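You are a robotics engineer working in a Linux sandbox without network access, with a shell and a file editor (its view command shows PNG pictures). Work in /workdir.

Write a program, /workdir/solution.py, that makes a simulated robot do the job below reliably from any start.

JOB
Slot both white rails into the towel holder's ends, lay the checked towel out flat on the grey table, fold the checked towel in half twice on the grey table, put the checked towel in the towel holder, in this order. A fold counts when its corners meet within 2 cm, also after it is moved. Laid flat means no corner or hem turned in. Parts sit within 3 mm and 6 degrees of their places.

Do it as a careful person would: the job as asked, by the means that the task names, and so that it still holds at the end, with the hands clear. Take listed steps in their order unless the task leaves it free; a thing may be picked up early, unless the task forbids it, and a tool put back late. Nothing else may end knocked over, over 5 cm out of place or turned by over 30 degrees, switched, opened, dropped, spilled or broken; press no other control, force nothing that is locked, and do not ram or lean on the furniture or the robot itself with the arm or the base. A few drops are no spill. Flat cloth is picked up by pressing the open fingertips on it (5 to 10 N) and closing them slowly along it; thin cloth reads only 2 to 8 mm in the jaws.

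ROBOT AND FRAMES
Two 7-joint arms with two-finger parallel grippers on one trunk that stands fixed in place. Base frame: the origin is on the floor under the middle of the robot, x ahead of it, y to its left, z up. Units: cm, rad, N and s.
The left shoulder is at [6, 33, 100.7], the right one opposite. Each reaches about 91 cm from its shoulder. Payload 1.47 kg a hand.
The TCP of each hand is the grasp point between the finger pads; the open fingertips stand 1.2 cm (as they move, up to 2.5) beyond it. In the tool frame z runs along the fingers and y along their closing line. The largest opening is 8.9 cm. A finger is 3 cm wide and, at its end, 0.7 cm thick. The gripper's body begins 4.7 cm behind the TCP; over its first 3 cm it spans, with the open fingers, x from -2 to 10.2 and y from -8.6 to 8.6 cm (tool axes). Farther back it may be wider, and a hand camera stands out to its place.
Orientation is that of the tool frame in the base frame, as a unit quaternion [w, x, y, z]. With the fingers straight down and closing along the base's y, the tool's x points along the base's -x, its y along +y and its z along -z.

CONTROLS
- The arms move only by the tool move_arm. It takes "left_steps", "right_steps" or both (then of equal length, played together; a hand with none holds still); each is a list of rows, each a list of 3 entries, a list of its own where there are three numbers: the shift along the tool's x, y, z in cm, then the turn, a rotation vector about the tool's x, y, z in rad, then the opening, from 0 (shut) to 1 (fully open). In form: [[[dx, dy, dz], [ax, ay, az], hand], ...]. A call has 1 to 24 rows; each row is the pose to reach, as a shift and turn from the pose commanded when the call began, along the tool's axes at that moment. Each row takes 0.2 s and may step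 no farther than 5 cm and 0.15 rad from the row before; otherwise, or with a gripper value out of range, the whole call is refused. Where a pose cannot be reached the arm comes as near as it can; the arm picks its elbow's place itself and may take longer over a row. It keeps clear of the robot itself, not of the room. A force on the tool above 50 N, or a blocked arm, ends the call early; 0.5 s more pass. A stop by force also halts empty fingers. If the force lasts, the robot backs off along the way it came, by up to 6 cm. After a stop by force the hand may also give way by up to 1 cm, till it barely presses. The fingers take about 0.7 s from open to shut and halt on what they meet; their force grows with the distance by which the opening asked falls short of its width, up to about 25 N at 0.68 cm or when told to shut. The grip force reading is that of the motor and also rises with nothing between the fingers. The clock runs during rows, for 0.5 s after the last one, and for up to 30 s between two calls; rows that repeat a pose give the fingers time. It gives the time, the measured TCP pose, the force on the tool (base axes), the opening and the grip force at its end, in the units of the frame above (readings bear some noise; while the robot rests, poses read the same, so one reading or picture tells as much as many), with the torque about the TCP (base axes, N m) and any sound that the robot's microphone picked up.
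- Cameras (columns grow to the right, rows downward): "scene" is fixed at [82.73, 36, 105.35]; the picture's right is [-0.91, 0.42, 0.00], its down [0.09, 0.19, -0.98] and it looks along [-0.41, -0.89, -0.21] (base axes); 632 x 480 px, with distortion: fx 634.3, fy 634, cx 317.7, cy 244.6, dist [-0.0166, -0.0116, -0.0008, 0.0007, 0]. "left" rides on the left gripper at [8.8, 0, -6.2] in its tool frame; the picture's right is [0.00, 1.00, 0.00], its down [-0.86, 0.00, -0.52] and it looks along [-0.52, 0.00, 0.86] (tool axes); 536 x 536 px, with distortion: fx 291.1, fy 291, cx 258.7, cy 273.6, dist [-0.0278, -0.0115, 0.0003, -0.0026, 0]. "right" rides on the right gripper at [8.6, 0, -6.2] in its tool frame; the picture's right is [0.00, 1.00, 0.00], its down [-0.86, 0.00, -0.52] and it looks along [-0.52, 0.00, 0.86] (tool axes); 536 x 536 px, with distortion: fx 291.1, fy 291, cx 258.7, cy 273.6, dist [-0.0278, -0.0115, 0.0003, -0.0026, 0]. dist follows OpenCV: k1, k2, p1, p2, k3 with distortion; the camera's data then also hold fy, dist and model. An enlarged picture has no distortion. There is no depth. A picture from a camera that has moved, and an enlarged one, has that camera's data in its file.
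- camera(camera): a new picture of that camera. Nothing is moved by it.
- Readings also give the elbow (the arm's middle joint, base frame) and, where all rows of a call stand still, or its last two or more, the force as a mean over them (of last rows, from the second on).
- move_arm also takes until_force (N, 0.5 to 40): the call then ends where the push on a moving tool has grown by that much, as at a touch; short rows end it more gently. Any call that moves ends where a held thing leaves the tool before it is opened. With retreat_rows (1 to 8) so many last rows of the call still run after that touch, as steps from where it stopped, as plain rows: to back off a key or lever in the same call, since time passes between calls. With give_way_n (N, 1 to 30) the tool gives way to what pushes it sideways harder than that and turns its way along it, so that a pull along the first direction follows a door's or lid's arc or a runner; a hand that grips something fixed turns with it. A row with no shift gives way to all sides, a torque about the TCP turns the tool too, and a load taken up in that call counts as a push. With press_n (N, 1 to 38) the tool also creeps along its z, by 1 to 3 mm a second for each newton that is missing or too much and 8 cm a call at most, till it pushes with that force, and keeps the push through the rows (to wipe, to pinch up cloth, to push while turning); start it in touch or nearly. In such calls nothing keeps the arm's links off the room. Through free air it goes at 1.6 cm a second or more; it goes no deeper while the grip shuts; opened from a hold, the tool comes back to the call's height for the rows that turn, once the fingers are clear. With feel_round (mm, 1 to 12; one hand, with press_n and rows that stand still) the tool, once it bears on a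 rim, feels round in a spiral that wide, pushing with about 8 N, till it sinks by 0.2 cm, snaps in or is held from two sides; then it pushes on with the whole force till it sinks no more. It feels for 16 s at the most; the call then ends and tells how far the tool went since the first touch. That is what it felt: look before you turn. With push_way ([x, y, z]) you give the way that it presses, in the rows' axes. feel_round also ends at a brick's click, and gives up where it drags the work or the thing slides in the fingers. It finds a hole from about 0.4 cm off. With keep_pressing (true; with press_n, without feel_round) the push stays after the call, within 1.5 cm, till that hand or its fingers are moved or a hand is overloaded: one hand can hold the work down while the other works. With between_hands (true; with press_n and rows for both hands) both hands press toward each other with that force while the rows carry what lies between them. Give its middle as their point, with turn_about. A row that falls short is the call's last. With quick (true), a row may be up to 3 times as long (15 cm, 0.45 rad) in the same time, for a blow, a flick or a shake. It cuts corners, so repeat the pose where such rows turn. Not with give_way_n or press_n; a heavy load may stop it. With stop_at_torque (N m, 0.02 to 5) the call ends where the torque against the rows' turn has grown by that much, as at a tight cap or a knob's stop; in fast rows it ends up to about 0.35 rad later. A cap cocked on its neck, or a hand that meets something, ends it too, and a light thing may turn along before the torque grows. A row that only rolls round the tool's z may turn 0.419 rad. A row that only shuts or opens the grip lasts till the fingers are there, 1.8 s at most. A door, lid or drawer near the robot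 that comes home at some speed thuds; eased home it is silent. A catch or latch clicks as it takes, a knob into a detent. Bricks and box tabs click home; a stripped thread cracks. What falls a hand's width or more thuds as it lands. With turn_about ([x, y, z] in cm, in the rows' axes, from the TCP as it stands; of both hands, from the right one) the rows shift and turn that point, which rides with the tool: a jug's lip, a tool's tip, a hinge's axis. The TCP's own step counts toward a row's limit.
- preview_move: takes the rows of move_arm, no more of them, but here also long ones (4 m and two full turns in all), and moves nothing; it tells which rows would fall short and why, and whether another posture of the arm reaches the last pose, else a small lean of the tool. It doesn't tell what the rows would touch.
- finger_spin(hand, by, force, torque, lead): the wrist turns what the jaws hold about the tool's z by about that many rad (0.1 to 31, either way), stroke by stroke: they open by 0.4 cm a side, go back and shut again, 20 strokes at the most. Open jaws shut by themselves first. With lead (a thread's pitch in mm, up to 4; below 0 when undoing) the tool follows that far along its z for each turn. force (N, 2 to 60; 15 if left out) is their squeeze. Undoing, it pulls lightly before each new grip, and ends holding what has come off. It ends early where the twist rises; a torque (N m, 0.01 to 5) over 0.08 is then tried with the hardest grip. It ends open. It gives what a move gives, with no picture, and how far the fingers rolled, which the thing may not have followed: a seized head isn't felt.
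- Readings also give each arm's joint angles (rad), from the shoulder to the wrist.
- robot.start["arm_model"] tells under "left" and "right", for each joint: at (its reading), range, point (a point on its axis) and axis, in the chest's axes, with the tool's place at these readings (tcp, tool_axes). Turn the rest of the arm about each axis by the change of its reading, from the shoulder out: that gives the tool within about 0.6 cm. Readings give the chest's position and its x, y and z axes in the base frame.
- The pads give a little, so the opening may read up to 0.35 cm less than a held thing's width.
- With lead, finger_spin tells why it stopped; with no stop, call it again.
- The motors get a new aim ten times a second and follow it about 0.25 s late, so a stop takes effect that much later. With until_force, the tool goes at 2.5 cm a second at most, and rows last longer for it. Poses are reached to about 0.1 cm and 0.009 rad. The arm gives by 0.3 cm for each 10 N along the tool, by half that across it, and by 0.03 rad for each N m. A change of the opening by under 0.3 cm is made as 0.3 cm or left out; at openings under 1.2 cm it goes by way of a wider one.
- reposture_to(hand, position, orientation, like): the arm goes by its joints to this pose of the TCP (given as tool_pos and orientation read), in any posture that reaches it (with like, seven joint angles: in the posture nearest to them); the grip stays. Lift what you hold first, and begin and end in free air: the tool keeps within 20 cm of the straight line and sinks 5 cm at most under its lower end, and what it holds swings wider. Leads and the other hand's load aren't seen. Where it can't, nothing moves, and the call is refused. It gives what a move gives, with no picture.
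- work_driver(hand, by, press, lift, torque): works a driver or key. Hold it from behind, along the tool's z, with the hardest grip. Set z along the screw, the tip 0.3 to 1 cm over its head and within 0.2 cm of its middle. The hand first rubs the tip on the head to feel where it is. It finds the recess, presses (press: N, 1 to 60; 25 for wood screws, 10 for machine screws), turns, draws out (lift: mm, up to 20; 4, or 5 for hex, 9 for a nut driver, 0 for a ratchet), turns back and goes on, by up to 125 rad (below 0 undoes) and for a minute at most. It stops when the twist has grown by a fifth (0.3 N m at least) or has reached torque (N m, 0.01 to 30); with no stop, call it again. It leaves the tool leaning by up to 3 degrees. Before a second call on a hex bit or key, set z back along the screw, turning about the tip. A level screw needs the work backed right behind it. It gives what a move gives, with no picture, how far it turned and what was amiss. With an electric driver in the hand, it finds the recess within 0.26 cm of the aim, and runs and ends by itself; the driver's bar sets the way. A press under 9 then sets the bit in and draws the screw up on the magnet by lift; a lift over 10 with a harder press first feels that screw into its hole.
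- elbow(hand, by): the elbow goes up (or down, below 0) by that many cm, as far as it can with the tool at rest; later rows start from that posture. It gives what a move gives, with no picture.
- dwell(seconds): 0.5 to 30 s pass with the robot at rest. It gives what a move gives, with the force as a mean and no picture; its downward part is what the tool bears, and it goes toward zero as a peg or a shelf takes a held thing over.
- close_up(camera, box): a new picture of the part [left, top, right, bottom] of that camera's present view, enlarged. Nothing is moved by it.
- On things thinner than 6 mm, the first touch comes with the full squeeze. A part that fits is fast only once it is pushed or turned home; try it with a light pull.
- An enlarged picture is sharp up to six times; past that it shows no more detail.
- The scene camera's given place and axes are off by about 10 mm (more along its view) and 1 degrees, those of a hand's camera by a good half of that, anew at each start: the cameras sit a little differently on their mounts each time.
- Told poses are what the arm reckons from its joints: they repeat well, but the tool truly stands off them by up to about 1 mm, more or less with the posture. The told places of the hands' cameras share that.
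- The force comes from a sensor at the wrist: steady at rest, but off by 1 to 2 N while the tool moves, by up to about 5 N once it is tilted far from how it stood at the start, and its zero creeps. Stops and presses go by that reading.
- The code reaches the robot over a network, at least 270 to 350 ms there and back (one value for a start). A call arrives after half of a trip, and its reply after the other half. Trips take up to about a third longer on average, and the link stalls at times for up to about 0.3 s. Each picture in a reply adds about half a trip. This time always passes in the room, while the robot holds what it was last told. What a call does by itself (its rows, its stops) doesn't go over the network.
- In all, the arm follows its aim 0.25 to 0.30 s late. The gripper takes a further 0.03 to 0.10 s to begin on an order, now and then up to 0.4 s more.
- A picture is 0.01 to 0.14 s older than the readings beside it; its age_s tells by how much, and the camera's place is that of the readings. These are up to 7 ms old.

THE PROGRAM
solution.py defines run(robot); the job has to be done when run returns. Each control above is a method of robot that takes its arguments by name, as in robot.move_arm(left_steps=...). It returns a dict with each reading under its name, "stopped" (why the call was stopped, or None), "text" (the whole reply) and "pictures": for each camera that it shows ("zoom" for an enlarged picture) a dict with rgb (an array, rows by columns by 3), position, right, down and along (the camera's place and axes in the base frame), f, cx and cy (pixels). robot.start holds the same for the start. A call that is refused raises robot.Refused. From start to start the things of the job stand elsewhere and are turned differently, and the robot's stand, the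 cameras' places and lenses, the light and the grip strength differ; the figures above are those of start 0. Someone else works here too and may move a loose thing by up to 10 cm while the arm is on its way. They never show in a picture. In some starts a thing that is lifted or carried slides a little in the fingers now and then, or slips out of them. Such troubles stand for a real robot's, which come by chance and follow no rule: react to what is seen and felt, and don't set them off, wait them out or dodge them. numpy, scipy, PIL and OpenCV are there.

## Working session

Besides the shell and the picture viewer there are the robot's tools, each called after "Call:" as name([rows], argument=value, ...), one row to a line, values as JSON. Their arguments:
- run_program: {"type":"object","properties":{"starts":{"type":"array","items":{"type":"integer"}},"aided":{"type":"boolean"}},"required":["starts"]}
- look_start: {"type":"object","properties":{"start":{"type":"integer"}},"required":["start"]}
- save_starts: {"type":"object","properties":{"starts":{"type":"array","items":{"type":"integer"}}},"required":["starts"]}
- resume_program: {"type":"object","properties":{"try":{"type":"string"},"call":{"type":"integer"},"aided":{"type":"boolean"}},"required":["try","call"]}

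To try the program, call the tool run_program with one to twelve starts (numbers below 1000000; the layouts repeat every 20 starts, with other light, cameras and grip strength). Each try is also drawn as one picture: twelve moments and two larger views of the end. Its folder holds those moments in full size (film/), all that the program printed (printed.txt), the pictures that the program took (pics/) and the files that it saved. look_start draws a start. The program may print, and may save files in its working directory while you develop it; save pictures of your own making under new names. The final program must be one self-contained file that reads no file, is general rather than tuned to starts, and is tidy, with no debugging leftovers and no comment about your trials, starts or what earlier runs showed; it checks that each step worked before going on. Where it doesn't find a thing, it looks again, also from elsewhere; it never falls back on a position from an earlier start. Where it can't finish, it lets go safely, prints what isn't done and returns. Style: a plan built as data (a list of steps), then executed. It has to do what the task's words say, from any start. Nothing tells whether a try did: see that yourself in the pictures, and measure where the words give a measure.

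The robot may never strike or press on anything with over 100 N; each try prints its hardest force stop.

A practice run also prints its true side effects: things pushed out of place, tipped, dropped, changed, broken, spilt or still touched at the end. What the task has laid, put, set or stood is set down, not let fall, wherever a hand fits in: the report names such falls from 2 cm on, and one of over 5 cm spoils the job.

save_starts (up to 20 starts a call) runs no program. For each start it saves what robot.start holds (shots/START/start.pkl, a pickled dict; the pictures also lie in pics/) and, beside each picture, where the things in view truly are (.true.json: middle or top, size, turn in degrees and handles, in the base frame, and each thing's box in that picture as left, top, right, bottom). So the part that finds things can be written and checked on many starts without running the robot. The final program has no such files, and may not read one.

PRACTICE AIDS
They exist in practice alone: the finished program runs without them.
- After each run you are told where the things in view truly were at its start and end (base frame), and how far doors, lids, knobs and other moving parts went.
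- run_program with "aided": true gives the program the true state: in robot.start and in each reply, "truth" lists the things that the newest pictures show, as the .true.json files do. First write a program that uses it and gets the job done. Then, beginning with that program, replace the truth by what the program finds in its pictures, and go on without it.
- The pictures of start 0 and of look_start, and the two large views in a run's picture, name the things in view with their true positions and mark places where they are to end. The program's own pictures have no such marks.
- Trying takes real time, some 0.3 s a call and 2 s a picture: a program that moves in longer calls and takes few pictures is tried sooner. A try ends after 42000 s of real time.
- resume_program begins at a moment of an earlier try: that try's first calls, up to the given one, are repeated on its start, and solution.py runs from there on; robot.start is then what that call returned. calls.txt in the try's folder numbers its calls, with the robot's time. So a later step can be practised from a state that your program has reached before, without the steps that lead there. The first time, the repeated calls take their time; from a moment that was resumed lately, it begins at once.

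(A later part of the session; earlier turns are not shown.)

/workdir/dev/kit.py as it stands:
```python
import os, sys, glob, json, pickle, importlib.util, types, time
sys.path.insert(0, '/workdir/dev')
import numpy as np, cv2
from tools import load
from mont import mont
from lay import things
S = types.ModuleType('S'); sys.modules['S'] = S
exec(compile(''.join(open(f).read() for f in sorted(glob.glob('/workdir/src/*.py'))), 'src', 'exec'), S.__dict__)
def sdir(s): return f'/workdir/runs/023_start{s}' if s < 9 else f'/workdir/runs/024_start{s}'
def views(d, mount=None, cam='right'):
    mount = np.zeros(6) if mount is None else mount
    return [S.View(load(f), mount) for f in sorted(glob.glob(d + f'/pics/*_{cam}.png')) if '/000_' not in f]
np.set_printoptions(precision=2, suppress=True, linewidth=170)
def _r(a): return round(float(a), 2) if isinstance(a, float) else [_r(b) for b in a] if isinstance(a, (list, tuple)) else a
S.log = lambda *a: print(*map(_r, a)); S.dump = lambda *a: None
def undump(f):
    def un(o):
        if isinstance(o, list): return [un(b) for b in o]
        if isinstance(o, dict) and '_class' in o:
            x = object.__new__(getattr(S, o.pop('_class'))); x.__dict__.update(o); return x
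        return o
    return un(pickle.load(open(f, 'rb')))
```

```bash
cd /workdir; cat src/70_folds.py src/90_plan.py; cat dev/h9.py dev/which.py dev/log.py dev/h10.py dev/mkstate.py dev/build.sh
```

```text
# ---------------------------------------------------------------- folding and stowing the towel

CREASE_GAP, CREASE_INSET = 4.8, 1.8
RIDGE_LIFT = 4.0
TWO_LAYERS, FOUR_LAYERS = 0.4, 0.44
SCOOP_DEPTH, SCOOP_OUTSIDE, SCOOP_TILT = 4.4, 1.5, 0.06
BRUSH = 11.0
TRY = {"edge": "closed", "aside": 0.0, "gap": 4.8, "stow_lean": 0.3}


@dataclass
class Fold:
    """How a fold is made: the hands pinch the crease at both ends, lift it and lay it down toward the robot.

    turn is the hands' yaw against the way ahead, lean how far they lie back at the end, and landing tells what the
    place needs where the towel is laid.
    """
    turn: float
    lean: float
    landing: Needs


FIRST_FOLD = Fold(PI / 2, 0.6, Needs(
    (0.5, 1.1),
    (("anything", 3.5, (12, 15, 17, 17)), ("low things", 2, (18, 0, 18, 17)), ("tall things", 2, (22, 20, 25, 17))),
    ((SHOULDER["left"], (10, 0), 40, 67), (SHOULDER["right"], (-10, 0), 34, 67), (SHOULDER["right"], (-19, 15), 28, 99),
     (np.zeros(2), (-19, 15), 28, 99), (SHOULDER["left"], (23, 15), 40, 78), (SHOULDER["right"], (23, -15), 40, 78))))
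SECOND_FOLD = Fold(3 * PI / 2, 0.75, Needs(
    (-0.35, 0.1),
    (("anything", 5, (9, 15, 14, 12)), ("low things", 2, (20, 0, 13, 13)), ("tall things", 2, (22, 9, 13, 21))),
    ((SHOULDER["left"], (20, 10), 40, 77), (SHOULDER["right"], (20, -10), 40, 77), (SHOULDER["left"], (-8, 10), 50, 99),
     (SHOULDER["right"], (-8, -10), 45, 99), (np.zeros(2), (-8, 0), 46, 99))))


class Folder(TowelHands):
    """Folds the flat towel twice and carries it to the holder."""

    def __init__(self, arms, spreader, work):
        super().__init__(arms)
        self.spreader, self.work = spreader, work
        self.landing = self.crease = self.half = self.flap = self.way = None

    def find_crease(self, fold):
        """Finds the line that halves the towel's long sides; gives where the hands are to pinch it, along those sides."""
        corners = self.spreader.cloth.quadrangle()[0]
        ends, sides = (corners[[0, 2]] + corners[[1, 3]]) / 2, corners[[0, 3]] - corners[[1, 2]]
        self.crease = Spot(ends.mean(0), nearest_turn(angle_of(ends[1] - ends[0]) - PI / 2, 0))
        self.half = np.linalg.norm(ends[1] - ends[0]) / 2 - CREASE_INSET
        self.flap = np.linalg.norm(sides, axis=1).mean() / 2
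        self.turns = dict.fromkeys(HANDS, fold.turn + nearest_turn(angle_of(sides.sum(0)) - self.crease.angle, 0))
        log("crease", self.crease.centre, math.degrees(self.crease.angle), "skew", 1000 * (self.turns["left"] - fold.turn))
        self.arms.go(self.pair(self.crease, self.half + 4, 21, gap=CREASE_GAP))
        return {hand: (self.crease.at(0, SIDE[hand] * self.half), self.crease.angle + self.turns[hand]) for hand in HANDS}

    def pinch_single(self):
        self.pinch(self.find_crease(FIRST_FOLD), CREASE_GAP)
        truth('scene')

    def pinch_double(self):
        """Raises a ridge in both layers from the edge where they are joined, and then pinches it at the hems."""
        places = self.find_crease(SECOND_FOLD)
        self.pinch({"right": places["right"]}, CREASE_GAP)
        span = 2 * self.half - 3
        lifted = self.crease.at(0, span - math.sqrt(span**2 - RIDGE_LIFT**2) - self.half)
        self.move({"right": fingertips_at("right", at_height(lifted, TABLE_Z + 0.3 + RIDGE_LIFT), places["right"][1], 0.0)}, step=1.4)
        for wider in (0.0, 0.9, 2.0):
            with contextlib.suppress(Missed):
                self.pinch({"left": places["left"]}, TRY["gap"] + wider, TWO_LAYERS)
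                truth('scene')
                return
            truth('scene')
        raise Trouble("the jaws do not catch the lower layer")

    def fold_path(self, landing, lean):
        """The legs that carry the hanging towel to a landing, and those that brush it down there and draw it straight."""
        crease, drop = self.crease, self.flap - 1.2
        end = landing.moved(-drop / 2)
        start = end.moved(drop + BRUSH + 1)
        way = [Spot(crease.centre + share * (start.centre - crease.centre), crease.angle + share * (start.angle - crease.angle))
               for share in np.linspace(0, 1, 5)]
        brush = ((drop + BRUSH, drop + 1.2, 0.0), (drop, drop - 3.5, lean / 2), (7, 3.5, lean), (4, 1.2, lean), (0, 0.8, lean))
        return ([self.pair(spot, self.half, drop + 4) for spot in way],
                [self.pair(end.moved(ahead), self.half, height, leant) for ahead, height, leant in brush])

    def fold(self, fold):
        """Lifts the pinched crease and lays the towel down at the best place that the arms can follow it to."""
        landings = list(self.spreader.table.spots(*fold.landing))
        ways = [(landings[k], fold.lean - 0.15 * less) for k, less in
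                sorted(itertools.product(range(len(landings)), range(4)), key=lambda way: way[0] + 3 * way[1])]
        self.landing, lean = next((way for way in ways if self.arms.can_go(*sum(self.fold_path(*way), []))), (landings[0], 0.3))
        log("landing", self.landing.centre, math.degrees(self.landing.angle), lean)
        carry, brush = self.fold_path(self.landing, lean)
        self.move(carry[0], step=2.5)
        truth('scene')
        self.move(*carry[1:], step=2, rest=3)
        truth('scene')
        self.move(*brush, step=2)
        truth('scene')
        self.leave(HANDS)
        self.spreader.where = self.landing.centre

    def leave(self, hands, gap=1.5):
        """Lets go of a folded edge, and takes the hands straight up from it."""
        arms = self.arms
        self.withdraw(hands, gap)
        with contextlib.suppress(OutOfReach):
            arms.go({hand: fingertips_at(hand, at_height(arms.fingertips(hand), HOVER_Z + 8), arms.here(hand).yaw, gap) for hand in hands})

    def check(self, length, width, z):
        cloth = self.spreader.observe(36, z)
        corners, stray = cloth.quadrangle()
        sides = np.linalg.norm(corners - np.roll(corners, -1, 0), axis=1)
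        box = cloth.chart.box_round(cloth.mask)
        log("folded", sides, stray, box[2:], corners.ravel())
        truth()
        if stray > 3 or box[2] > length + 4 or box[3] > width + 3:
            raise Trouble("the towel's corners do not meet")

    def closed_edge(self):
        """The place to grip the folded towel, on an edge where its layers are joined and facing inward, and its length from there."""
        corners = self.spreader.cloth.quadrangle()[0]
        if TRY["edge"] == "crease":
            ends = sorted((corners[[0, 2]] + corners[[1, 3]]) / 2, key=lambda end: self.landing.locate(end)[0])
        else:
            ends = sorted((corners[[1, 3]] + corners[[2, 0]]) / 2, key=lambda end: self.landing.locate(end)[1])
        return Spot(ends[0], angle_of(ends[1] - ends[0])).moved(0, TRY["aside"]), np.linalg.norm(ends[1] - ends[0])

    def stow_path(self, turn, angle):
        """The legs that lift the folded towel, carry it past the holder, drape it over the rim and draw it in, pointing this way."""
        edge, length = self.closed_edge()
        drop, lean = length - SCOOP_DEPTH, TRY["stow_lean"]
        middle = Spot(self.work.holder.centre[:2], angle).moved(0, TRY["aside"])
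        rim = middle.moved(10.7 if TRY["edge"] == "crease" else 14.9)
        end = middle.moved(SCOOP_DEPTH - length / 2 - 0.7)

        def at(spot, z, lean=0.0):
            return {"right": fingertips_at("right", at_height(spot.centre, z), spot.angle + turn, 0.0, lean * heading(spot.angle))}

        return ([at(edge.moved(SCOOP_DEPTH + 4), TABLE_Z + 9), at(edge.moved(length - 2), RIM_Z + drop + 4)],
                [at(rim.moved(6), RIM_Z + drop + 4)],
                [at(rim.moved(6), RIM_Z + drop - 3), at(rim.moved(-0.3 * drop), RIM_Z + 0.73 * drop),
                 at(rim.moved(-0.62 * drop), RIM_Z + 0.45 * drop, lean / 2), at(end.moved(4), FLOOR_Z + 3.5, lean),
                 at(end.moved(2), FLOOR_Z + 1.6, lean), at(end, FLOOR_Z + 1.0, lean)])

    def choose_stow(self):
        """The hand's yaw against the towel's length, and the way the towel is to point in the holder."""
        edge, ways = self.closed_edge()[0], []
        along = self.work.holder.angle + (TRY["edge"] == "crease") * PI / 2
        for turn, angle in itertools.product((PI / 2, -PI / 2), (along, along + PI)):
            aims = [leg["right"] for part in self.stow_path(turn, angle) for leg in part]
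            twist = max(abs(nearest_turn(aim.yaw - easy_yaw("right", aim.pos), 0, 2 * PI)) for aim in aims)
            spans = [np.linalg.norm((aim.pos - WRIST_BACK * orientation(aim.yaw, aim.lean)[:, 2] - SHOULDER["right"])[:2]) for aim in aims[2:]]
            tight = 1 - self.spreader.table.room(Spot(edge.centre, edge.angle + turn).border(10.5, 4, 9, 9), "tall things").min()
            ways.append((twist**2 + 20 * max(twist - 2.3, 0) + excess(np.array(spans), 32, 62).max()**2 / 30 + 3 * max(tight, 0), turn, angle))
        log("stow ways", ways)
        return min(ways)[1:]

    def scoop(self, turn):
        """Gathers all layers at the closed edge into the right hand: one finger pins them, the other comes from outside."""
        arms, gap, edge = self.arms, SCOOP_DEPTH + SCOOP_OUTSIDE, self.closed_edge()[0]
        inward, point = heading(edge.angle), edge.at(SCOOP_DEPTH - gap / 2)
        for z, step in ((HOVER_Z, 4.5), (TABLE_Z + 0.5, 1.2)):
            arms.go({"right": fingertips_at("right", at_height(point, z), edge.angle + turn, gap, SCOOP_TILT * inward)}, step=step, rest=1)
        arms.play([{"right": (arms.pos("right"), arms.axes("right"), gap)}] * 4, press_n=PRESS)
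        pos, axes = arms.pos("right"), arms.axes("right")
        arms.play([{"right": (pos + at_height(inward * (gap - max(now, 0.8)) / 2, tip_length(now) - tip_length(gap)), axes, now)}
                   for now in [*np.linspace(gap, 1.4, 11)[1:], 0.0]], press_n=PRESS)
        log("scoop", arms.fingertips("right"), arms.width("right"))
        truth('scene')
        if arms.width("right") < FOUR_LAYERS:
            self.leave(["right"], 2.5)
            raise Missed("the jaws did not catch all layers of the folded towel")
        arms.holding.add("right")

    def take_packet(self):
        self.way = self.choose_stow()
        self.scoop(self.way[0])

    def stow(self):
        lift, carry, drape = self.stow_path(*self.way)
        self.move(*lift, step=2)
        truth('scene')
        self.move(*carry, step=2.5, rest=3)
        truth('scene')
        self.move(*drape, step=2)
        truth('scene')
        log("stow force", self.arms.force("right"))
        self.leave(["right"], 2.5)
        self.spreader.where = self.work.holder.centre[:2]


# ---------------------------------------------------------------- the plan

@dataclass
class Step:
    """act raises Trouble unless it has worked. The hands are then freed, and it or an earlier step is done again."""
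    name: str
    act: Callable
    free_hands: Callable
    back_to: str = None
    tries: int = 4


def park(arms):
    """Opens both hands, lifts them and takes them away from the work."""
    arms.holding.clear()
    for hand in HANDS:
        arms.go({hand: arms.shifted(hand, 0, FULL_GAP)},
                {hand: arms.shifted(hand, np.array([0, 0, max(0.0, PARKED[hand].pos[2] - arms.pos(hand)[2])]))})
    with contextlib.suppress(OutOfReach):
        arms.go(PARKED)
    for hand in HANDS:
        x, y, z, w = Rotation.from_matrix(orientation(PARKED[hand].yaw)).as_quat()
        with contextlib.suppress(Trouble):
            arms.call("reposture_to", hand=hand, position=PARKED[hand].pos.tolist(), orientation=[w, x, y, z],
                      like=list(arms.robot.start[hand + "_joint angles"]))


def make_plan(arms):
    eye = Eye(arms)
    work, spreader = HolderWork(arms, eye), Spreader(arms, eye)
    folder = Folder(arms, spreader, work)
    clear, put_down = partial(park, arms), spreader.put_down
    log(keep(arms, eye, work, spreader, folder))
    rails, hang, flat = "find the rails", "take the towel by a corner", "lay the towel flat"
    check_half, check_quarter = "see that the first fold meets", "see that the second fold meets"
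    half, quarter = (TOWEL_WIDTH, TOWEL_LENGTH / 2), (TOWEL_LENGTH / 2, TOWEL_WIDTH / 2)
    return [
        Step("take the hands aside", partial(arms.go, PARKED), clear),
        Step("calibrate the camera", work.calibrate, clear),
        Step(rails, work.inspect, clear),
        Step("slot the first rail", partial(work.fill, 1), clear, rails, 8),
        Step("slot the second rail", partial(work.fill, 2), clear, rails, 8),
        Step("find room on the table", lambda: spreader.survey(work.holder), clear),
        Step(hang, spreader.take_corner, put_down, hang, 8),
        Step("take the opposite corner", spreader.take_diagonal, put_down, hang, 6),
        Step("take it by a hem", spreader.take_hem, put_down, hang, 6),
        Step("lay it down by that hem", spreader.lay_back, put_down, hang, 6),
        Step(flat, spreader.lay_flat, put_down, hang, 6),
        Step("pinch its middle", folder.pinch_single, clear, flat),
        Step("fold it in half", partial(folder.fold, FIRST_FOLD), put_down, hang),
        Step(check_half, partial(folder.check, *half, TABLE_Z + 0.4), clear, hang),
        Step("pinch its new middle", folder.pinch_double, put_down, hang),
        Step("fold it in half again", partial(folder.fold, SECOND_FOLD), put_down, hang),
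        Step("look at the holder again", work.confirm, clear, rails),
        Step(check_quarter, partial(folder.check, *quarter, TABLE_Z + 0.8), clear, hang),
        Step("take up the folded towel", folder.take_packet, clear, check_quarter),
        Step("lay it in the holder", folder.stow, put_down, hang),
        Step("see that it lies folded in the holder", partial(folder.check, *quarter, FLOOR_Z + 0.8), clear, hang),
        Step("take the hands clear", clear, clear),
    ]


def execute(plan):
    """Works through the plan; gives the steps that are left undone."""
    names, failures, index = [step.name for step in plan], collections.Counter(), 0
    while index < len(plan):
        step = plan[index]
        try:
            log(begin(step))
            step.act()
            index += 1
        except Trouble as trouble:
            print(f"Could not {step.name}: {trouble}.")
            log("TROUBLE", repr(trouble))
            with contextlib.suppress(Trouble):
                step.free_hands()
            failures[step.name] += 1
            if failures[step.name] == step.tries:
                break
            index = names.index(step.back_to or step.name)
    return plan[index:]


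def run(robot):
    arms = Arms(robot)
    undone = execute(make_plan(arms))
    if undone:
        with contextlib.suppress(Trouble):
            park(arms)
        print("Not done: " + "; ".join(step.name for step in undone) + ".")
    else:
        print("The rails are slotted, and the folded towel is in the holder.")
_begin = begin
def begin(step):
    if _ARMS[0].readings['t'] > CAP and ('a corner' in step.name or 'rail' in step.name): raise SystemError('time')
    _begin(step)
CAP = 480
def run(robot):
    k = layout(robot)
    TRY.update([dict(), dict(aside=-2.7), dict(edge='crease')][k % 3])
    log('VARIANT', k, TRY)
    arms = Arms(robot)
    plan = make_plan(arms)
    plan = [replace(s, tries=1) if 'fold' in s.name or 'new middle' in s.name or 'in the holder' in s.name else s for s in plan]
    try: print([s.name for s in execute(plan)])
    except SystemError: print('time cap')
LAYOUTS = {0: [51.0, -52.3], 1: [42.1, -55.4], 2: [44.4, -49.7], 3: [49.5, -47.7], 4: [43.1, -46.6], 5: [48.4, -42.4], 6: [47.6, -45.7], 7: [59.2, -48.1], 8: [55.4, -29.6], 9: [41.6, -49.0], 10: [56.8, -55.3], 11: [55.1, -57.5], 12: [48.4, -33.4], 13: [47.0, -60.3], 14: [48.7, -38.6], 15: [56.2, -51.6], 16: [44.7, -53.3], 17: [52.0, -41.1], 18: [50.9, -49.9], 19: [47.1, -39.7]}
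def layout(robot):
    h = [t for t in robot.start['truth'] if t['name'] == 'towel holder' and 'centre' in t][0]['centre'][:2]
    return min(LAYOUTS, key=lambda k: math.dist(LAYOUTS[k], h))


import pickle
LOG = open('log.txt', 'w')
np.set_printoptions(precision=2, suppress=True, linewidth=250, legacy='1.25')
def _r(a): return round(a, 2) if isinstance(a, float) else [_r(b) for b in a] if isinstance(a, (list, tuple)) else a
def log(*a):
    if a and a[0] is not None: print(*map(_r, a), file=LOG, flush=True)
_N = [0]
_KINDS = (View, Body, Spot, Table, Chart, Corner)
def _plain(o):
    if isinstance(o, (list, tuple)): return [_plain(b) for b in o]
    if isinstance(o, _KINDS): return dict({k: _plain(v) for k, v in o.__dict__.items()}, _class=type(o).__name__)
    return o
def _unplain(o):
    if isinstance(o, list): return [_unplain(b) for b in o]
    if isinstance(o, dict) and '_class' in o:
        x = object.__new__(globals()[o['_class']]); x.__dict__.update({k: _unplain(v) for k, v in o.items() if k != '_class'}); return x
    return o
def dump(name, o):
    _N[0] += 1; pickle.dump(_plain(o), open(f'dump_{_N[0]:02d}_{name}.pkl', 'wb'))
_ARMS = []
_STATE = ['mount', 'holder', 'held', 'filled', 'table', 'lane', 'where', 'tail', 'strung_out', 'trail', 'landing', 'crease', 'half', 'flap', 'turns', 'way']
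def keep(*things): _ARMS[:] = things
def begin(step):
    t = _ARMS[0].readings['t']
    log('STEP', step.name, t)
    pickle.dump([{k: _plain(v) for k, v in x.__dict__.items() if k in _STATE} for x in _ARMS[1:]], open(f'state_{t:06.1f}.pkl', 'wb'))
def restore(state):
    for x, d in zip(_ARMS[1:], state): x.__dict__.update({k: _unplain(v) for k, v in d.items()})
def truth(cam='right'):
    r = _ARMS[0].call('camera', camera=cam) if cam == 'scene' else _ARMS[0].readings
    t = [t for t in r.get('truth', []) if t['name'] == 'checked towel']
    if t:
        C = np.array(t[0]['own_corners'])
        log('   TRUTH', (C - [*C.mean(0)[:2], 74]).round(1).tolist(), C.mean(0)[:2], t[0]['lies_open'], t[0]['top_z'], 'pairs', np.array([np.linalg.norm(C[i] - C[j]) for i, j in ((0, 3), (1, 2), (0, 1), (3, 2), (0, 2), (1, 3))]).round(1))
        return C
_SCENE = []
def peek(point, w=60, tag=''):
    arms = _ARMS[0]
    if not _SCENE: _SCENE.append(View(arms.call('camera', camera='scene')['pictures']['scene'], np.zeros(6)))
    u, v = _SCENE[0].project(np.asarray(point, float)[None])[0]
    u, v = np.clip(u, w, 631 - w), np.clip(v, w * .75, 479 - w * .75)
    r = arms.call('close_up', camera='scene', box=[int(u - w), int(v - w * .75), int(u + w), int(v + w * .75)])
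    log('peek', tag, r.get('t', arms.readings['t']))
def lay_away(self, mode):
    half, lane = self.half, self.lane
    start = self.nearest(-33, half, CLOSEST_HIGH)
    rest = min(self.farthest(half, UPRIGHT_REACH - 3), max(start + 45, 13))
    tip = lambda: self.arms.fingertips('left')
    self.move(self.abreast(start, half, 45), step=2, rest=3)
    self.move(self.abreast(start + 2, half, 42), self.abreast(start + 14, half, 36.5), self.abreast(rest - 2, half, 3, 0.45), step=2.5)
    peek(tip(), tag='3 high')
    self.move(self.abreast(rest, half, 0.5, 0.45), step=0.8)
    peek(tip(), tag='down'); truth('scene')
    if mode == 'A':
        self.move(self.abreast(rest, half, 0.4), step=0.8)
        peek(tip(), tag='upright'); truth('scene')
        self.arms.holding.clear()
        self.work_jaws(HANDS, [0.0, 0.0, 0.0, *np.linspace(1.4, 4.8, 7), 4.8], press_n=PRESS)
        peek(tip(), tag='opened'); truth('scene')
        p = tip()
        self.raise_hands(HANDS)
    else:
        p = tip()
        self.withdraw(HANDS, 2.0)
        self.raise_hands(HANDS)
    peek(p, tag='left alone'); truth('scene')
    self.where = lane.at(rest - 19)
def smooth(self, cloth, pull=5):
    hem = cloth.hem_toward(heading(self.lane.angle))
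    log('hem', hem)
    if hem is None: return
    spot, self.half = hem.moved(-1.0), TOWEL_WIDTH / 2 - 2.5
    self.arms.go(self.pair(spot, self.half, 15, gap=0.0))
    self.arms.go(self.on_table(spot, self.half, 3, 0.0), rest=1)
    self.arms.go(self.on_table(spot, self.half, 0.4, 0.0), step=1.2)
    peek(self.arms.fingertips('left'), tag='on flap')
    self.slide(spot, [(ahead, 0.0) for ahead in [0, 0, 0, *np.linspace(0, pull, 12)]])
    p = self.arms.fingertips('left')
    peek(p, tag='dragged'); truth('scene')
    self.raise_hands(HANDS)
    peek(p, tag='left alone'); truth('scene')
def run(robot):
    n, plan, arms, eye, work, sp, fo = resume(robot)
    for mode in MODES:
        Spreader.lay_away = lambda self: lay_away(self, mode)
        log('MODE', mode)
        for k in range(2):
            cloth = sp.observe(); truth()
            t = arms.readings['t']
            sp.relay(cloth)
            if arms.readings['t'] - t > 30: break
        cloth = sp.observe(); truth()
        if not sp.is_flat(cloth):
            smooth(sp, cloth)
            cloth = sp.observe(); truth()
            sp.is_flat(cloth)
MODES = 'AB'
"""mkstate.py RUN:t ... -> dev/states.py (states of earlier tries, keyed by time, for resume_program)"""
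import sys, pickle, zlib, base64, numpy as np
def slim(o):
    if isinstance(o, dict):
        if o.get('_class') == 'Chart': return {k: v for k, v in o.items() if k != 'points'}
        return {k: slim(v) for k, v in o.items()}
    if isinstance(o, list): return [slim(v) for v in o]
    if isinstance(o, np.ndarray) and o.size > 1000: return o.round(1).astype(np.float16)
    return o
out = {}
for a in sys.argv[1:]:
    run, t = a.split(':')
    out[float(t)] = (run, base64.b64encode(zlib.compress(pickle.dumps(slim(pickle.load(open(f'/workdir/runs/{run}/state_{float(t):06.1f}.pkl', 'rb')))), 9)).decode())
open('/workdir/dev/states.py', 'w').write('STATES = ' + repr(out) + '''
def resume(robot):
    import zlib, base64
    arms = Arms(robot); plan = make_plan(arms)
    run, blob = STATES[min(STATES, key=lambda t: abs(t - robot.start['t']))]
    restore(pickle.loads(zlib.decompress(base64.b64decode(blob))))
    table = _ARMS[3].table
    if table is not None:
        c = table.chart; c.points = c.origin + c.cell * np.moveaxis(np.indices((c.size, c.size)), 0, -1)
        table._to = {k: v.astype(float) for k, v in table._to.items()}
    return (int(run.split('start')[1]), plan, *_ARMS)
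def own():
    return np.array([t for t in _ARMS[0].call('camera', camera='scene')['truth'] if t['name'] == 'checked towel'][0]['own_corners'])
''')
#!/bin/bash
# build.sh [dev files appended] | final
cd /workdir
if [ "$1" == final ]; then cat src/*.py | grep -v -E '^\s*(log|dump|truth)\(' > solution.py; else cat src/*.py dev/log.py $@ > solution.py; fi
python3 -c "import ast;ast.parse(open('solution.py').read())"; date
```

```bash
cd /workdir; for s in 200 202 206 211 214; do echo "== $s"; sed -n '/STEP pinch its new middle/,$p' runs/059_start$s/log.txt | grep -v '^spot\|inspect\|  end\|stow ways' | cut -c1-230; done | head -150; cat dev/show.sh
```

```text
== 200
STEP pinch its new middle 414.3
crease [ 50.48 -13.56] -61.85 skew -2.46
pinch [['right', array([ 41.7 , -18.19,  74.17]), 0.43, 8.1, array([0.  , 0.01])]]
  moved 429.4 [['right', array([ 42.02, -18.11,  77.93]), 0.43]]
pinch [['left', array([59.49, -8.82, 74.24]), 0.48, 7.2, array([ 0., -0.])]]
   TRUTH [[7.2, -13.3, 0.3], [-6.8, 13.3, 0.2], [-7.2, 13.2, 0.1], [6.9, -13.3, 0.1]] [59.92 -8.72] 0.44 79.5 pairs [ 0.4  0.4 30.1 30.  30.2 29.9]
STEP fold it in half again 437.8
landing [ 56.   -10.17] 0.0 0.75
  moved 442.6 [['left', array([59.27, -8.93, 93.04]), 0.48], ['right', array([ 41.65, -18.27,  93.63]), 0.43]]
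   TRUTH [[0.5, -1.0, 4.1], [-0.7, 1.2, 4.0], [-0.3, 0.7, 3.9], [0.4, -1.0, 3.8]] [59.88 -8.32] 0.06 95.3 pairs [0.3 0.6 2.5 1.8 1.9 2.5]
  moved 448.3 [['left', array([75.79, -0.05, 93.97]), 0.43], ['right', array([ 75.8 , -20.27,  93.81]), 0.41]]
   TRUTH [[1.5, 0.3, 5.2], [-2.5, -0.1, 5.4], [-0.5, -0.2, 4.8], [1.6, -0.1, 4.8]] [75.32  1.05] 0.05 95.8 pairs [0.6 2.1 4.  2.1 2.1 4.1]
  moved 453.8 [['left', array([48.15, -0.12, 75.38]), 0.43], ['right', array([ 48.18, -20.39,  75.38]), 0.41]]
   TRUTH [[0.3, 0.2, 0.6], [-1.1, 0.3, 0.1], [0.2, -0.2, 0.2], [0.6, -0.2, 0.4]] [63.    1.23] 0.26 76.6 pairs [0.5 1.4 1.5 0.4 0.6 1.8]
STEP look at the holder again 460.2
STEP see that the second fold meets 467.1
cloth [ 55.04 -10.25] 401.19 [0.2, 0.2, 0.4, 0.6]
folded [23.59 16.91 23.33 16.8 ] 0.46 [23.94, 17.08] [ 63.41 -22.09  63.55   1.51  46.64   1.43  46.61 -21.9 ]
   TRUTH [[0.3, 0.2, 0.6], [-1.1, 0.3, 0.1], [0.3, -0.2, 0.2], [0.6, -0.2, 0.4]] [63.02  1.23] 0.26 76.1 pairs [0.5 1.5 1.5 0.4 0.6 1.8]
STEP take up the folded towel 476.7
scoop [ 55.25 -17.94  74.28] 0.84
   TRUTH [[0.2, 0.2, 0.6], [-1.0, 0.2, 0.1], [0.2, -0.2, 0.2], [0.5, -0.2, 0.4]] [63.25  1.8 ] 0.23 77.5 pairs [0.5 1.4 1.4 0.4 0.6 1.7]
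STEP lay it in the holder 488.0
  moved 492.7 [['right', array([ 55. ,  -0.5, 101.6]), 0.84]]
   TRUTH [[1.8, 1.0, 8.0], [-1.2, -1.7, 6.2], [-0.1, -0.0, 7.0], [-0.4, 0.8, 6.9]] [62.25  0.62] 0.05 104.0 pairs [2.4 2.2 4.4 0.8 2.4 2.7]
  moved 500.1 [['right', array([ 71.93, -53.33, 102.27]), 0.76]]
   TRUTH [[1.6, -2.0, 8.6], [-2.0, 1.2, 6.9], [-0.3, 0.3, 7.5], [0.7, 0.4, 7.6]] [ 72.3  -60.52] 0.05 104.2 pairs [2.8 2.  5.1 1.  3.2 2.9]
  moved 507.2 [['right', array([ 43.09, -51.78,  75.98]), 0.71]]
   TRUTH [[-0.2, -0.5, 1.4], [0.5, 1.2, 0.9], [-0.2, -0.3, 0.9], [-0.1, -0.5, 1.2]] [ 63.1  -60.83] 0.25 77.9 pairs [0.2 1.7 1.9 0.4 0.5 1.8]
stow force [ 0.3 -0.8 -0.7]
STEP see that it lies folded in the holder 512.0
cloth [ 51.73 -51.72] 425.54 [0.4, 0.4, 0.5, 1.7]
folded [24.8  18.55 22.43 17.19] 0.83 [25.38, 18.67] [ 64.04 -44.16  39.36 -41.71  40.87 -60.2   63.27 -61.33]
   TRUTH [[-0.2, -0.5, 1.4], [0.5, 1.2, 0.9], [-0.1, -0.3, 0.9], [-0.1, -0.5, 1.2]] [ 63.12 -60.83] 0.26 77.3 pairs [0.2 1.6 1.9 0.4 0.5 1.8]
STEP take the hands clear 515.0
== 202
STEP pinch its new middle 488.4
crease [48.45 -8.66] -30.0 skew 4.13
pinch [['right', array([ 43.62, -17.19,  74.19]), 0.59, 6.7, array([0.01, 0.  ])]]
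  moved 509.5 [['right', array([ 43.58, -16.92,  78.03]), 0.59]]
pinch [['left', array([53.4 , -0.23, 74.27]), 0.51, 6.9, array([ 0., -0.])]]
   TRUTH [[12.9, -7.6, 0.3], [-12.6, 7.7, 0.2], [-13.1, 7.5, 0.1], [12.7, -7.7, 0.1]] [54.08  0.77] 0.44 79.5 pairs [ 0.3  0.5 29.7 29.9 30.1 29.6]
STEP fold it in half again 522.6
landing [ 56.   -12.76] 0.0 0.75
  moved 527.1 [['left', array([53.42,  0.01, 93.1 ]), 0.41], ['right', array([ 43.54, -17.32,  93.56]), 0.59]]
   TRUTH [[0.5, -0.5, 4.1], [-0.6, 0.4, 4.3], [-0.0, 0.0, 3.7], [0.2, 0.0, 3.8]] [54.42  1.08] 0.06 95.1 pairs [0.7 0.9 1.4 0.2 0.8 1. ]
  moved 533.2 [['left', array([75.8 , -2.71, 93.91]), 0.41], ['right', array([ 75.81, -22.69,  93.53]), 0.59]]
   TRUTH [[1.4, -0.1, 5.3], [-2.0, 0.2, 5.4], [0.0, -0.3, 4.7], [0.6, 0.2, 5.0]] [76.1 -0.7] 0.06 95.7 pairs [0.9 2.2 3.4 0.8 1.5 2.6]
  moved 538.9 [['left', array([48.24, -2.94, 75.38]), 0.41], ['right', array([ 48.21, -22.77,  75.23]), 0.41]]
   TRUTH [[0.3, -0.1, 0.6], [-1.2, 0.2, 0.1], [0.5, -0.1, 0.1], [0.5, 0.0, 0.3]] [63.02 -1.1 ] 0.26 76.4 pairs [0.4 1.7 1.6 0.2 0.5 1.7]
STEP look at the holder again 546.7
STEP see that the second fold meets 550.4
cloth [ 55.17 -12.84] 398.88 [0.2, 0.3, 0.4, 0.8]
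folded [23.1  16.99 23.17 17.  ] 0.5 [23.71, 17.29] [ 46.88  -1.14  46.52 -24.24  63.5  -24.57  63.87  -1.41]
   TRUTH [[0.3, -0.2, 0.6], [-1.2, 0.2, 0.1], [0.5, -0.2, 0.1], [0.5, 0.0, 0.3]] [63.12 -1.15] 0.27 75.6 pairs [0.4 1.7 1.6 0.3 0.5 1.7]
STEP take up the folded towel 560.7
scoop [ 50.77 -12.63  74.3 ] 1.24
   TRUTH [[0.1, -0.2, 0.6], [-1.2, 0.3, 0.1], [0.5, -0.1, 0.1], [0.5, 0.0, 0.3]] [63.57 -1.  ] 0.24 76.5 pairs [0.5 1.7 1.5 0.2 0.6 1.7]
STEP lay it in the holder 576.2
  moved 580.6 [['right', array([ 61.67, -13.06,  95.3 ]), 1.24]]
   TRUTH [[-1.5, -4.7, 5.3], [-0.6, -1.3, 4.4], [1.0, 2.9, 0.1], [1.0, 3.1, 0.2]] [59.98 -5.8 ] 0.12 97.0 pairs [9.6 6.2 3.6 0.2 9.5 6.3]
  moved 588.4 [['right', array([ 24.04, -49.52,  95.6 ]), 1.19]]
   TRUTH [[-5.7, -10.0, 5.8], [-8.3, -11.1, 4.6], [5.9, 11.5, 0.1], [8.0, 9.7, 2.7]] [ 33.38 -42.67] 0.18 97.3 pairs [24.2 27.1  3.1  3.8 25.1 26.5]
  moved 593.8 [['right', array([ 45.5 , -50.49,  76.01]), 1.19]]
   TRUTH [[-4.9, -10.7, 3.0], [-4.9, -12.0, 3.8], [4.0, 12.5, 0.1], [5.9, 10.0, 0.7]] [ 34.83 -43.05] 0.24 81.6 pairs [23.5 26.3  1.5  3.2 25.  24.7]
stow force [-0.9  0.1  1. ]
STEP see that it lies folded in the holder 600.0
cloth [ 36.92 -45.27] 381.22 [1.9, 2.4, 2.8, 3.1]
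folded [29.93 10.19 30.71 16.79] 4.08 [33.27, 17.77] [ 47.69 -58.92  39.63 -30.1   29.62 -28.21  30.9  -58.89]
   TRUTH [[-4.9, -10.7, 3.0], [-4.9, -12.0, 3.8], [4.0, 12.5, 0.1], [5.9, 10.0, 0.7]] [ 34.83 -43.05] 0.24 81.6 pairs [23.5 26.3  1.5  3.2 25.  24.7]
TROUBLE Trouble("the towel's corners do not meet")
== 206
STEP pinch its new middle 612.3
crease [59.24 -2.84] -66.39 skew 11.85
pinch [['right', array([50.3 , -6.83, 74.14]), 0.6, 6.8, array([0.01, 0.01])]]
  moved 631.4 [['right', array([50.36, -6.67, 77.93]), 0.6]]
pinch [['left', array([68.55,  1.12, 74.25]), 0.52, 6.2, array([ 0., -0.])]]
   TRUTH [[6.0, -13.9, 1.1], [-5.5, 13.4, 0.6], [-6.2, 13.8, 0.1], [5.6, -13.4, 0.8]] [69.17  1.27] 0.45 79.3 pairs [ 0.7  0.9 29.6 29.7 30.3 29. ]
STEP fold it in half again 639.9
landing [57.   -9.52] -8.0 0.75
  moved 645.1 [['left', array([68.24,  1.27, 93.  ]), 0.52], ['right', array([50.14, -6.94, 93.61]), 0.6]]
   TRUTH [[0.5, -0.7, 3.9], [-0.7, 1.0, 4.2], [-0.0, 0.4, 3.8], [0.1, -0.6, 4.1]] [69.45  1.52] 0.06 95.1 pairs [0.5 0.9 2.1 1.1 1.3 1.8]
  moved 650.3 [['left', array([78.04, -2.45, 94.17]), 0.48], ['right', array([ 75.24, -21.98,  93.61]), 0.6]]
   TRUTH [[1.7, 0.1, 5.6], [-3.2, 0.3, 6.0], [0.2, -0.3, 4.9], [1.4, -0.1, 5.8]] [78.72 -0.9 ] 0.06 95.9 pairs [0.4 3.6 4.9 1.5 1.7 4.6]
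  moved 657.5 [['left', array([50.63,  1.35, 75.28]), 0.48], ['right', array([ 47.83, -18.43,  75.31]), 0.4]]
   TRUTH [[0.5, -0.1, 1.4], [-1.2, 0.6, 0.1], [0.5, -0.2, 0.1], [0.3, -0.4, 1.1]] [65.53  0.67] 0.26 76.5 pairs [0.5 1.9 2.3 1.  1.3 2.1]
STEP look at the holder again 664.1
STEP see that the second fold meets 668.0
cloth [56.03 -9.3 ] 400.04 [0.2, 0.4, 0.4, 0.5]
folded [23.4  16.88 23.17 16.96] 0.35 [24.06, 17.26] [ 49.39   3.46  45.98 -19.69  62.7  -21.95  66.17   0.96]
   TRUTH [[0.5, -0.1, 1.4], [-1.2, 0.6, 0.1], [0.5, -0.2, 0.1], [0.3, -0.4, 1.1]] [65.53  0.67] 0.26 75.7 pairs [0.5 1.9 2.3 1.  1.3 2.1]
STEP take up the folded towel 676.8
scoop [ 55.11 -16.99  74.3 ] 0.76
   TRUTH [[0.4, -0.0, 1.4], [-1.2, 0.6, 0.1], [0.4, -0.2, 0.1], [0.3, -0.4, 1.1]] [65.65  0.25] 0.22 78.0 pairs [0.4 1.8 2.2 1.  1.3 2.1]
STEP lay it in the holder 688.8
  moved 693.8 [['right', array([ 57.32,   0.42, 101.42]), 0.76]]
   TRUTH [[1.9, 1.7, 10.4], [-2.0, -1.9, 6.8], [0.6, -0.4, 9.3], [-0.4, 0.5, 9.3]] [65.53  2.08] 0.05 104.2 pairs [2.8 3.9 6.4 1.3 2.7 3.8]
  moved 698.1 [['right', array([ 54.6 , -25.67, 101.89]), 0.76]]
   TRUTH [[2.1, 0.9, 11.1], [-2.3, -1.1, 7.3], [0.5, -0.4, 9.8], [-0.3, 0.6, 9.9]] [ 63.5 -25. ] 0.06 104.6 pairs [2.7 3.8 6.1 1.3 2.4 3.7]
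  moved 705.6 [['right', array([ 45.17, -53.  ,  76.05]), 0.72]]
   TRUTH [[1.0, -1.3, 1.8], [-1.4, 2.5, 0.9], [0.4, -0.7, 0.9], [0.0, -0.4, 1.8]] [ 59.7  -38.67] 0.24 79.4 pairs [1.3 3.7 4.6 1.  1.2 3.3]
stow force [-0.4 -0.3  1.3]
STEP see that it lies folded in the holder 711.7
cloth [ 48.37 -45.53] 416.28 [0.4, 0.5, 0.6, 1.8]
folded [23.7  17.03 23.4  17.86] 1.63 [24.76, 18.6] [ 44.84 -31.42  35.75 -53.31  51.63 -59.46  61.36 -38.19]
   TRUTH [[1.0, -1.4, 1.8], [-1.4, 2.5, 0.9], [0.4, -0.8, 0.9], [0.0, -0.5, 1.8]] [ 59.7  -38.65] 0.27 76.9 pairs [1.3 3.8 4.7 1.  1.2 3.4]
STEP take the hands clear 716.0
== 211
STEP pinch its new middle 437.3
crease [ 51.17 -13.19] -54.08 skew 0.34
pinch [['right', array([ 43.29, -18.98,  74.18]), 0.39, 7.0, array([0.01, 0.  ])]]
  moved 452.5 [['right', array([ 43.27, -18.91,  77.96]), 0.39]]
pinch [['left', array([59.44, -7.49, 74.22]), 0.55, 7.2, array([ 0.01, -0.  ])]]
   TRUTH [[8.8, -12.2, 0.9], [-8.4, 12.2, 0.4], [-8.8, 12.4, 0.3], [8.5, -12.4, 0.2]] [60.03 -7.1 ] 0.44 79.5 pairs [ 0.8  0.5 29.9 30.2 30.3 29.8]
STEP fold it in half again 464.3
landing [ 55.   -13.48] 0.0 0.75
  moved 468.8 [['left', array([59.08, -7.23, 92.95]), 0.55], ['right', array([ 43.03, -19.08,  93.5 ]), 0.39]]
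   TRUTH [[0.8, -1.8, 3.9], [-0.8, 1.2, 4.0], [0.0, 0.5, 3.6], [0.0, -0.1, 3.6]] [60.   -6.45] 0.06 95.1 pairs [1.9 1.1 3.4 0.6 2.5 1.6]
  moved 475.3 [['left', array([74.72, -3.49, 94.03]), 0.53], ['right', array([ 74.78, -23.44,  93.59]), 0.39]]
   TRUTH [[2.2, -0.2, 5.2], [-1.5, 0.0, 5.3], [-0.6, 0.2, 4.5], [-0.0, -0.1, 4.7]] [75.33 -1.72] 0.06 95.7 pairs [2.3 1.2 3.7 0.7 2.9 1.6]
  moved 481.0 [['left', array([47.22, -3.54, 75.35]), 0.53], ['right', array([ 47.18, -23.46,  75.38]), 0.37]]
   TRUTH [[0.2, -0.1, 1.2], [-1.2, 0.2, 0.1], [0.4, 0.0, 0.1], [0.5, -0.2, 0.5]] [62.17 -1.92] 0.26 76.5 pairs [0.8 1.6 1.8 0.5 1.1 1.8]
STEP look at the holder again 487.3
STEP see that the second fold meets 494.4
cloth [ 53.95 -13.61] 399.88 [0.2, 0.3, 0.5, 0.5]
folded [22.99 16.81 23.43 17.08] 0.42 [23.81, 17.33] [ 45.55  -2.    45.38 -24.99  62.19 -25.49  62.63  -2.06]
   TRUTH [[0.3, -0.0, 1.3], [-1.2, 0.3, 0.1], [0.4, -0.0, 0.1], [0.6, -0.2, 0.5]] [62.22 -1.98] 0.26 75.7 pairs [0.9 1.6 1.9 0.5 1.2 1.9]
STEP take up the folded towel 503.0
scoop [ 49.66 -13.37  74.35] 1.24
   TRUTH [[0.2, -0.2, 1.4], [-1.2, 0.3, 0.1], [0.4, 0.0, 0.1], [0.5, -0.2, 0.5]] [62.88 -2.05] 0.23 76.2 pairs [1.  1.6 2.  0.5 1.3 1.8]
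STEP lay it in the holder 519.0
  moved 523.0 [['right', array([ 60.46, -13.77,  95.16]), 1.24]]
   TRUTH [[-1.8, -4.2, 5.0], [-1.6, -1.3, 4.3], [1.7, 2.9, 0.1], [1.9, 2.7, 0.4]] [59.85 -6.15] 0.13 96.9 pairs [9.  6.8 2.9 0.4 9.2 6.6]
  moved 531.4 [['right', array([ 54.12, -74.07,  95.53]), 1.24]]
   TRUTH [[-1.8, -7.7, 5.7], [1.4, -8.4, 4.9], [-0.1, 8.7, 0.9], [0.7, 7.3, 1.1]] [ 59.55 -62.82] 0.17 97.2 pairs [15.9 17.6  3.4  1.6 17.2 16.2]
  moved 536.8 [['right', array([ 55.13, -52.62,  76.02]), 1.24]]
   TRUTH [[-2.0, -6.7, 1.5], [0.6, -4.8, 0.9], [0.2, 6.5, 0.9], [1.0, 5.0, 1.0]] [ 59.35 -60.5 ] 0.16 81.5 pairs [12.1 11.3  3.3  1.7 13.4  9.8]
stow force [ 0.2 -0.7  0.7]
STEP see that it lies folded in the holder 542.5
cloth [ 55.25 -59.93] 252.47 [0.4, 1.2, 2.5, 2.6]
folded [17.23 16.25 16.87 14.22] 2.34 [18.32, 16.73] [ 51.17 -50.95  44.22 -66.72  60.31 -69.03  65.26 -52.91]
   TRUTH [[-2.0, -6.8, 1.4], [0.6, -4.9, 0.9], [0.2, 6.5, 0.9], [1.0, 5.0, 1.0]] [ 59.35 -60.55] 0.16 81.5 pairs [12.2 11.4  3.3  1.7 13.5  9.9]
STEP take the hands clear 547.2
== 214
STEP pinch its new middle 401.9
crease [45.93  6.97] -56.78 skew -8.42
pinch [['right', array([37.66,  1.57, 74.21]), 0.53, 6.5, array([0.  , 0.01])]]
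  moved 420.8 [['right', array([37.93,  1.73, 77.97]), 0.53]]
pinch [['left', array([54.38, 12.29, 74.28]), 0.53, 7.1, array([ 0., -0.])]]
#!/bin/bash
# show.sh rundir [exclude-regex]
grep -v -E "spotted|guess|${2:-zzzz}" /workdir/runs/$1/log.txt | sed 's/array//g; s/[][()]//g; s/,//g' | tr -s ' ' | cut -c1-200
```

```bash
cd /workdir; grep -n -E " 43[0-9]\.| 44[0-3]\." runs/059_start200/calls.txt | head -20; ls runs/059_start200/ | tr '\n' ' '; head -3 runs/059_start200/calls.txt; cat dev/mock.py
```

```text
157:157 431.2 s move_arm
158:158 433.7 s move_arm
159:159 437.8 s move_arm
160:160 438.1 s camera
161:161 439.3 s preview_move
162:162 442.6 s move_arm
163:163 442.9 s camera
calls.txt dump_01_examine.pkl dump_02_examine.pkl dump_03_cloth.pkl dump_04_cloth.pkl dump_05_cloth.pkl dump_06_cloth.pkl dump_07_cloth.pkl dump_08_cloth.pkl dump_09_cloth.pkl dump_10_cloth.pkl dump_11_cloth.pkl dump_12_cloth.pkl film film.png log.txt pics printed.txt solution.py state_0000.0.pkl state_0005.7.pkl state_0024.9.pkl state_0032.5.pkl state_0074.4.pkl state_0121.7.pkl state_0128.9.pkl state_0156.1.pkl state_0189.6.pkl state_0241.9.pkl state_0264.4.pkl state_0365.9.pkl state_0383.0.pkl state_0405.9.pkl state_0414.3.pkl state_0437.8.pkl state_0460.2.pkl state_0467.1.pkl state_0476.7.pkl state_0488.0.pkl state_0512.0.pkl state_0515.0.pkl 1 5.7 s move_arm
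2 9.1 s move_arm
3 9.4 s camera
"""Kinematics-only dry run of the towel steps: python3 mock.py RUN..."""
from kit import *
from scipy.spatial.transform import Rotation as R
from dataclasses import replace
import math
S.truth=lambda *a:None; S.keep=lambda *a:None
V='-v' in sys.argv
if not V: S.log=lambda *a:None
class Robot:
    class Refused(Exception): pass
    def __init__(s):
        s.p={'left':np.array([28.,38,108]),'right':np.array([21.,-66,108])}; s.a={h:S.orientation(math.pi) for h in s.p}; s.w={h:8.89 for h in s.p}; s.t=0; s.span=50; s.notes=[]
        s.start=s.reply()
    def reply(s,stopped=None):
        r=dict(t=s.t,stopped=stopped,text='')
        for h in s.p:
            x,y,z,w=R.from_matrix(s.a[h]).as_quat(); aim=S.Aim.of(s.p[h],s.a[h])
            roll=S.nearest_turn(aim.yaw-S.easy_yaw(h,s.p[h]),0,2*math.pi)*(1 if h=='left' else -1)
            r.update({h+'_tool_pos':s.p[h].tolist(),h+'_orientation':[w,x,y,z],h+'_gripper_width':max(s.w[h],.5),h+'_wrist_force':[0,0,0],h+'_joint angles':[0]*6+[roll]})
        return r
    def move_arm(s,quick=False,**k):
        p0={h:s.p[h].copy() for h in s.p}; a0=dict(s.a); n=max(len(k.get(h+'_steps',[])) for h in s.p); assert n<=24
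        for i in range(n):
            for h in s.p:
                if h+'_steps' not in k: continue
                d,r,g=k[h+'_steps'][i]; p=p0[h]+a0[h]@d; a=a0[h]@R.from_rotvec(r).as_matrix(); m=3 if quick else 1
                assert np.linalg.norm(p-s.p[h])<=5*m and R.from_matrix(a.T@s.a[h]).magnitude()<=.15*m,('row',i,h,p-s.p[h],R.from_matrix(a.T@s.a[h]).magnitude())
                s.p[h],s.a[h],s.w[h]=p,a,g*8.89
                if S.stretch(h,p,a)>64.9: s.notes.append(f'{h} stretched {p.round()}')
                tw=abs(S.nearest_turn(S.Aim.of(p,a).yaw-S.easy_yaw(h,p),0,2*math.pi))
                if tw>2.5: s.notes.append(f'{h} twist {tw:.1f}')
            s.t+=.2
            if 'until_force' in k and 'left_steps' in k and np.linalg.norm(s.p['left']-s.p['right'])>s.span: return s.reply('force')
        s.t+=.9
        return s.reply()
    def dwell(s,seconds): s.t+=seconds; return s.reply()
    def preview_move(s,**k): return {'every row is in reach':1}
    def reposture_to(s,**k): return s.reply()
class Fake:
    def __init__(s,spot,l,w): s.spot=spot; s.c=S.rectangle(spot.centre,spot.angle,l,w); s.centre=spot.centre; s.l=l
    def quadrangle(s): return s.c,0
    def hem_toward(s,way): return s.spot.moved(s.l/2)
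    def gap_to(s,p): return 0
def un(o):
    if isinstance(o,list): return [un(b) for b in o]
    if isinstance(o,dict) and '_class' in o:
        x=object.__new__(getattr(S,o['_class'])); x.__dict__.update({k:un(v) for k,v in o.items() if k!='_class'}); return x
    return o
def corner(p,a): return S.Corner(p,np.array([S.heading(a-math.pi/4),S.heading(a+math.pi/4)]),.3)
for run in [a for a in sys.argv[1:] if a[0]!='-']:
    st=pickle.load(open(sorted(glob.glob(f'/workdir/runs/{run}/state_*'))[-1],'rb'))
    if st[2]['table'] is None: continue
    rb=Robot(); arms=S.Arms(rb); eye=S.Eye(arms); work=S.HolderWork(arms,eye); sp=S.Spreader(arms,eye); fo=S.Folder(arms,sp,work)
    work.holder=sp.holder=un(st[1]['holder']); sp.table=un(st[2]['table']); sp.lane=lane=next(sp.table.spots(*S.LANE))
    print(run,'lane',lane.centre,round(math.degrees(lane.angle)),'edge',sp.table.edge)
    def do(name,f):
        t=rb.t; f()
        if rb.notes or V: print('  ',name,round(rb.t-t),sorted(set(rb.notes))[:3]); rb.notes.clear()
    do('corner',lambda:sp.pinch_corner('left',lambda:[corner(lane.at(5,8),-2.5)],''))
    sp.glance=lambda p,h:types.SimpleNamespace(tip_toward=lambda w:corner(p-[0,3],1.2),corners=lambda:[corner(p+[-2,5],3.1)])
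    do('diagonal',sp.take_diagonal)
    old=sp.lay_flaps
    def lf(s): old(s); rb.span=26
    sp.lay_flaps=lf
    do('hem',sp.take_hem); do('back',sp.lay_back)
    do('drag',lambda:sp.drag(lane.moved(15),-8))
    do('relay',lambda:sp.relay(Fake(lane.moved(sp.farthest(12.5,73)-29),46.5,33.2))); do('smooth',lambda:sp.drag(S.Spot(sp.where,lane.angle).moved(22),max(4,-lane.locate(sp.where)[0]))); print('   lies at',np.round(lane.locate(sp.where),1),end='')
    sp.cloth=Fake(S.Spot(sp.where,lane.angle),46.5,33.2); arms.go(S.PARKED)
    do('pinch1',fo.pinch_single); do('fold1',lambda:fo.fold(S.FIRST_FOLD)); print('  L1',fo.landing.centre,round(math.degrees(fo.landing.angle)),end='')
    sp.cloth=Fake(S.Spot(fo.landing.centre,fo.landing.angle+math.pi/2),33.2,23.2); arms.go(S.PARKED)
    do('pinch2',fo.pinch_double); do('fold2',lambda:fo.fold(S.SECOND_FOLD)); print('  L2',fo.landing.centre,round(math.degrees(fo.landing.angle)))
    sp.cloth=Fake(S.Spot(fo.landing.centre,fo.landing.angle+math.pi/2),23.2,16.6); arms.go(S.PARKED)
    do('scoop',fo.take_packet); do('stow',fo.stow); arms.holding={'left'}; do('put',sp.put_down); do('park',lambda:S.park(arms))
```

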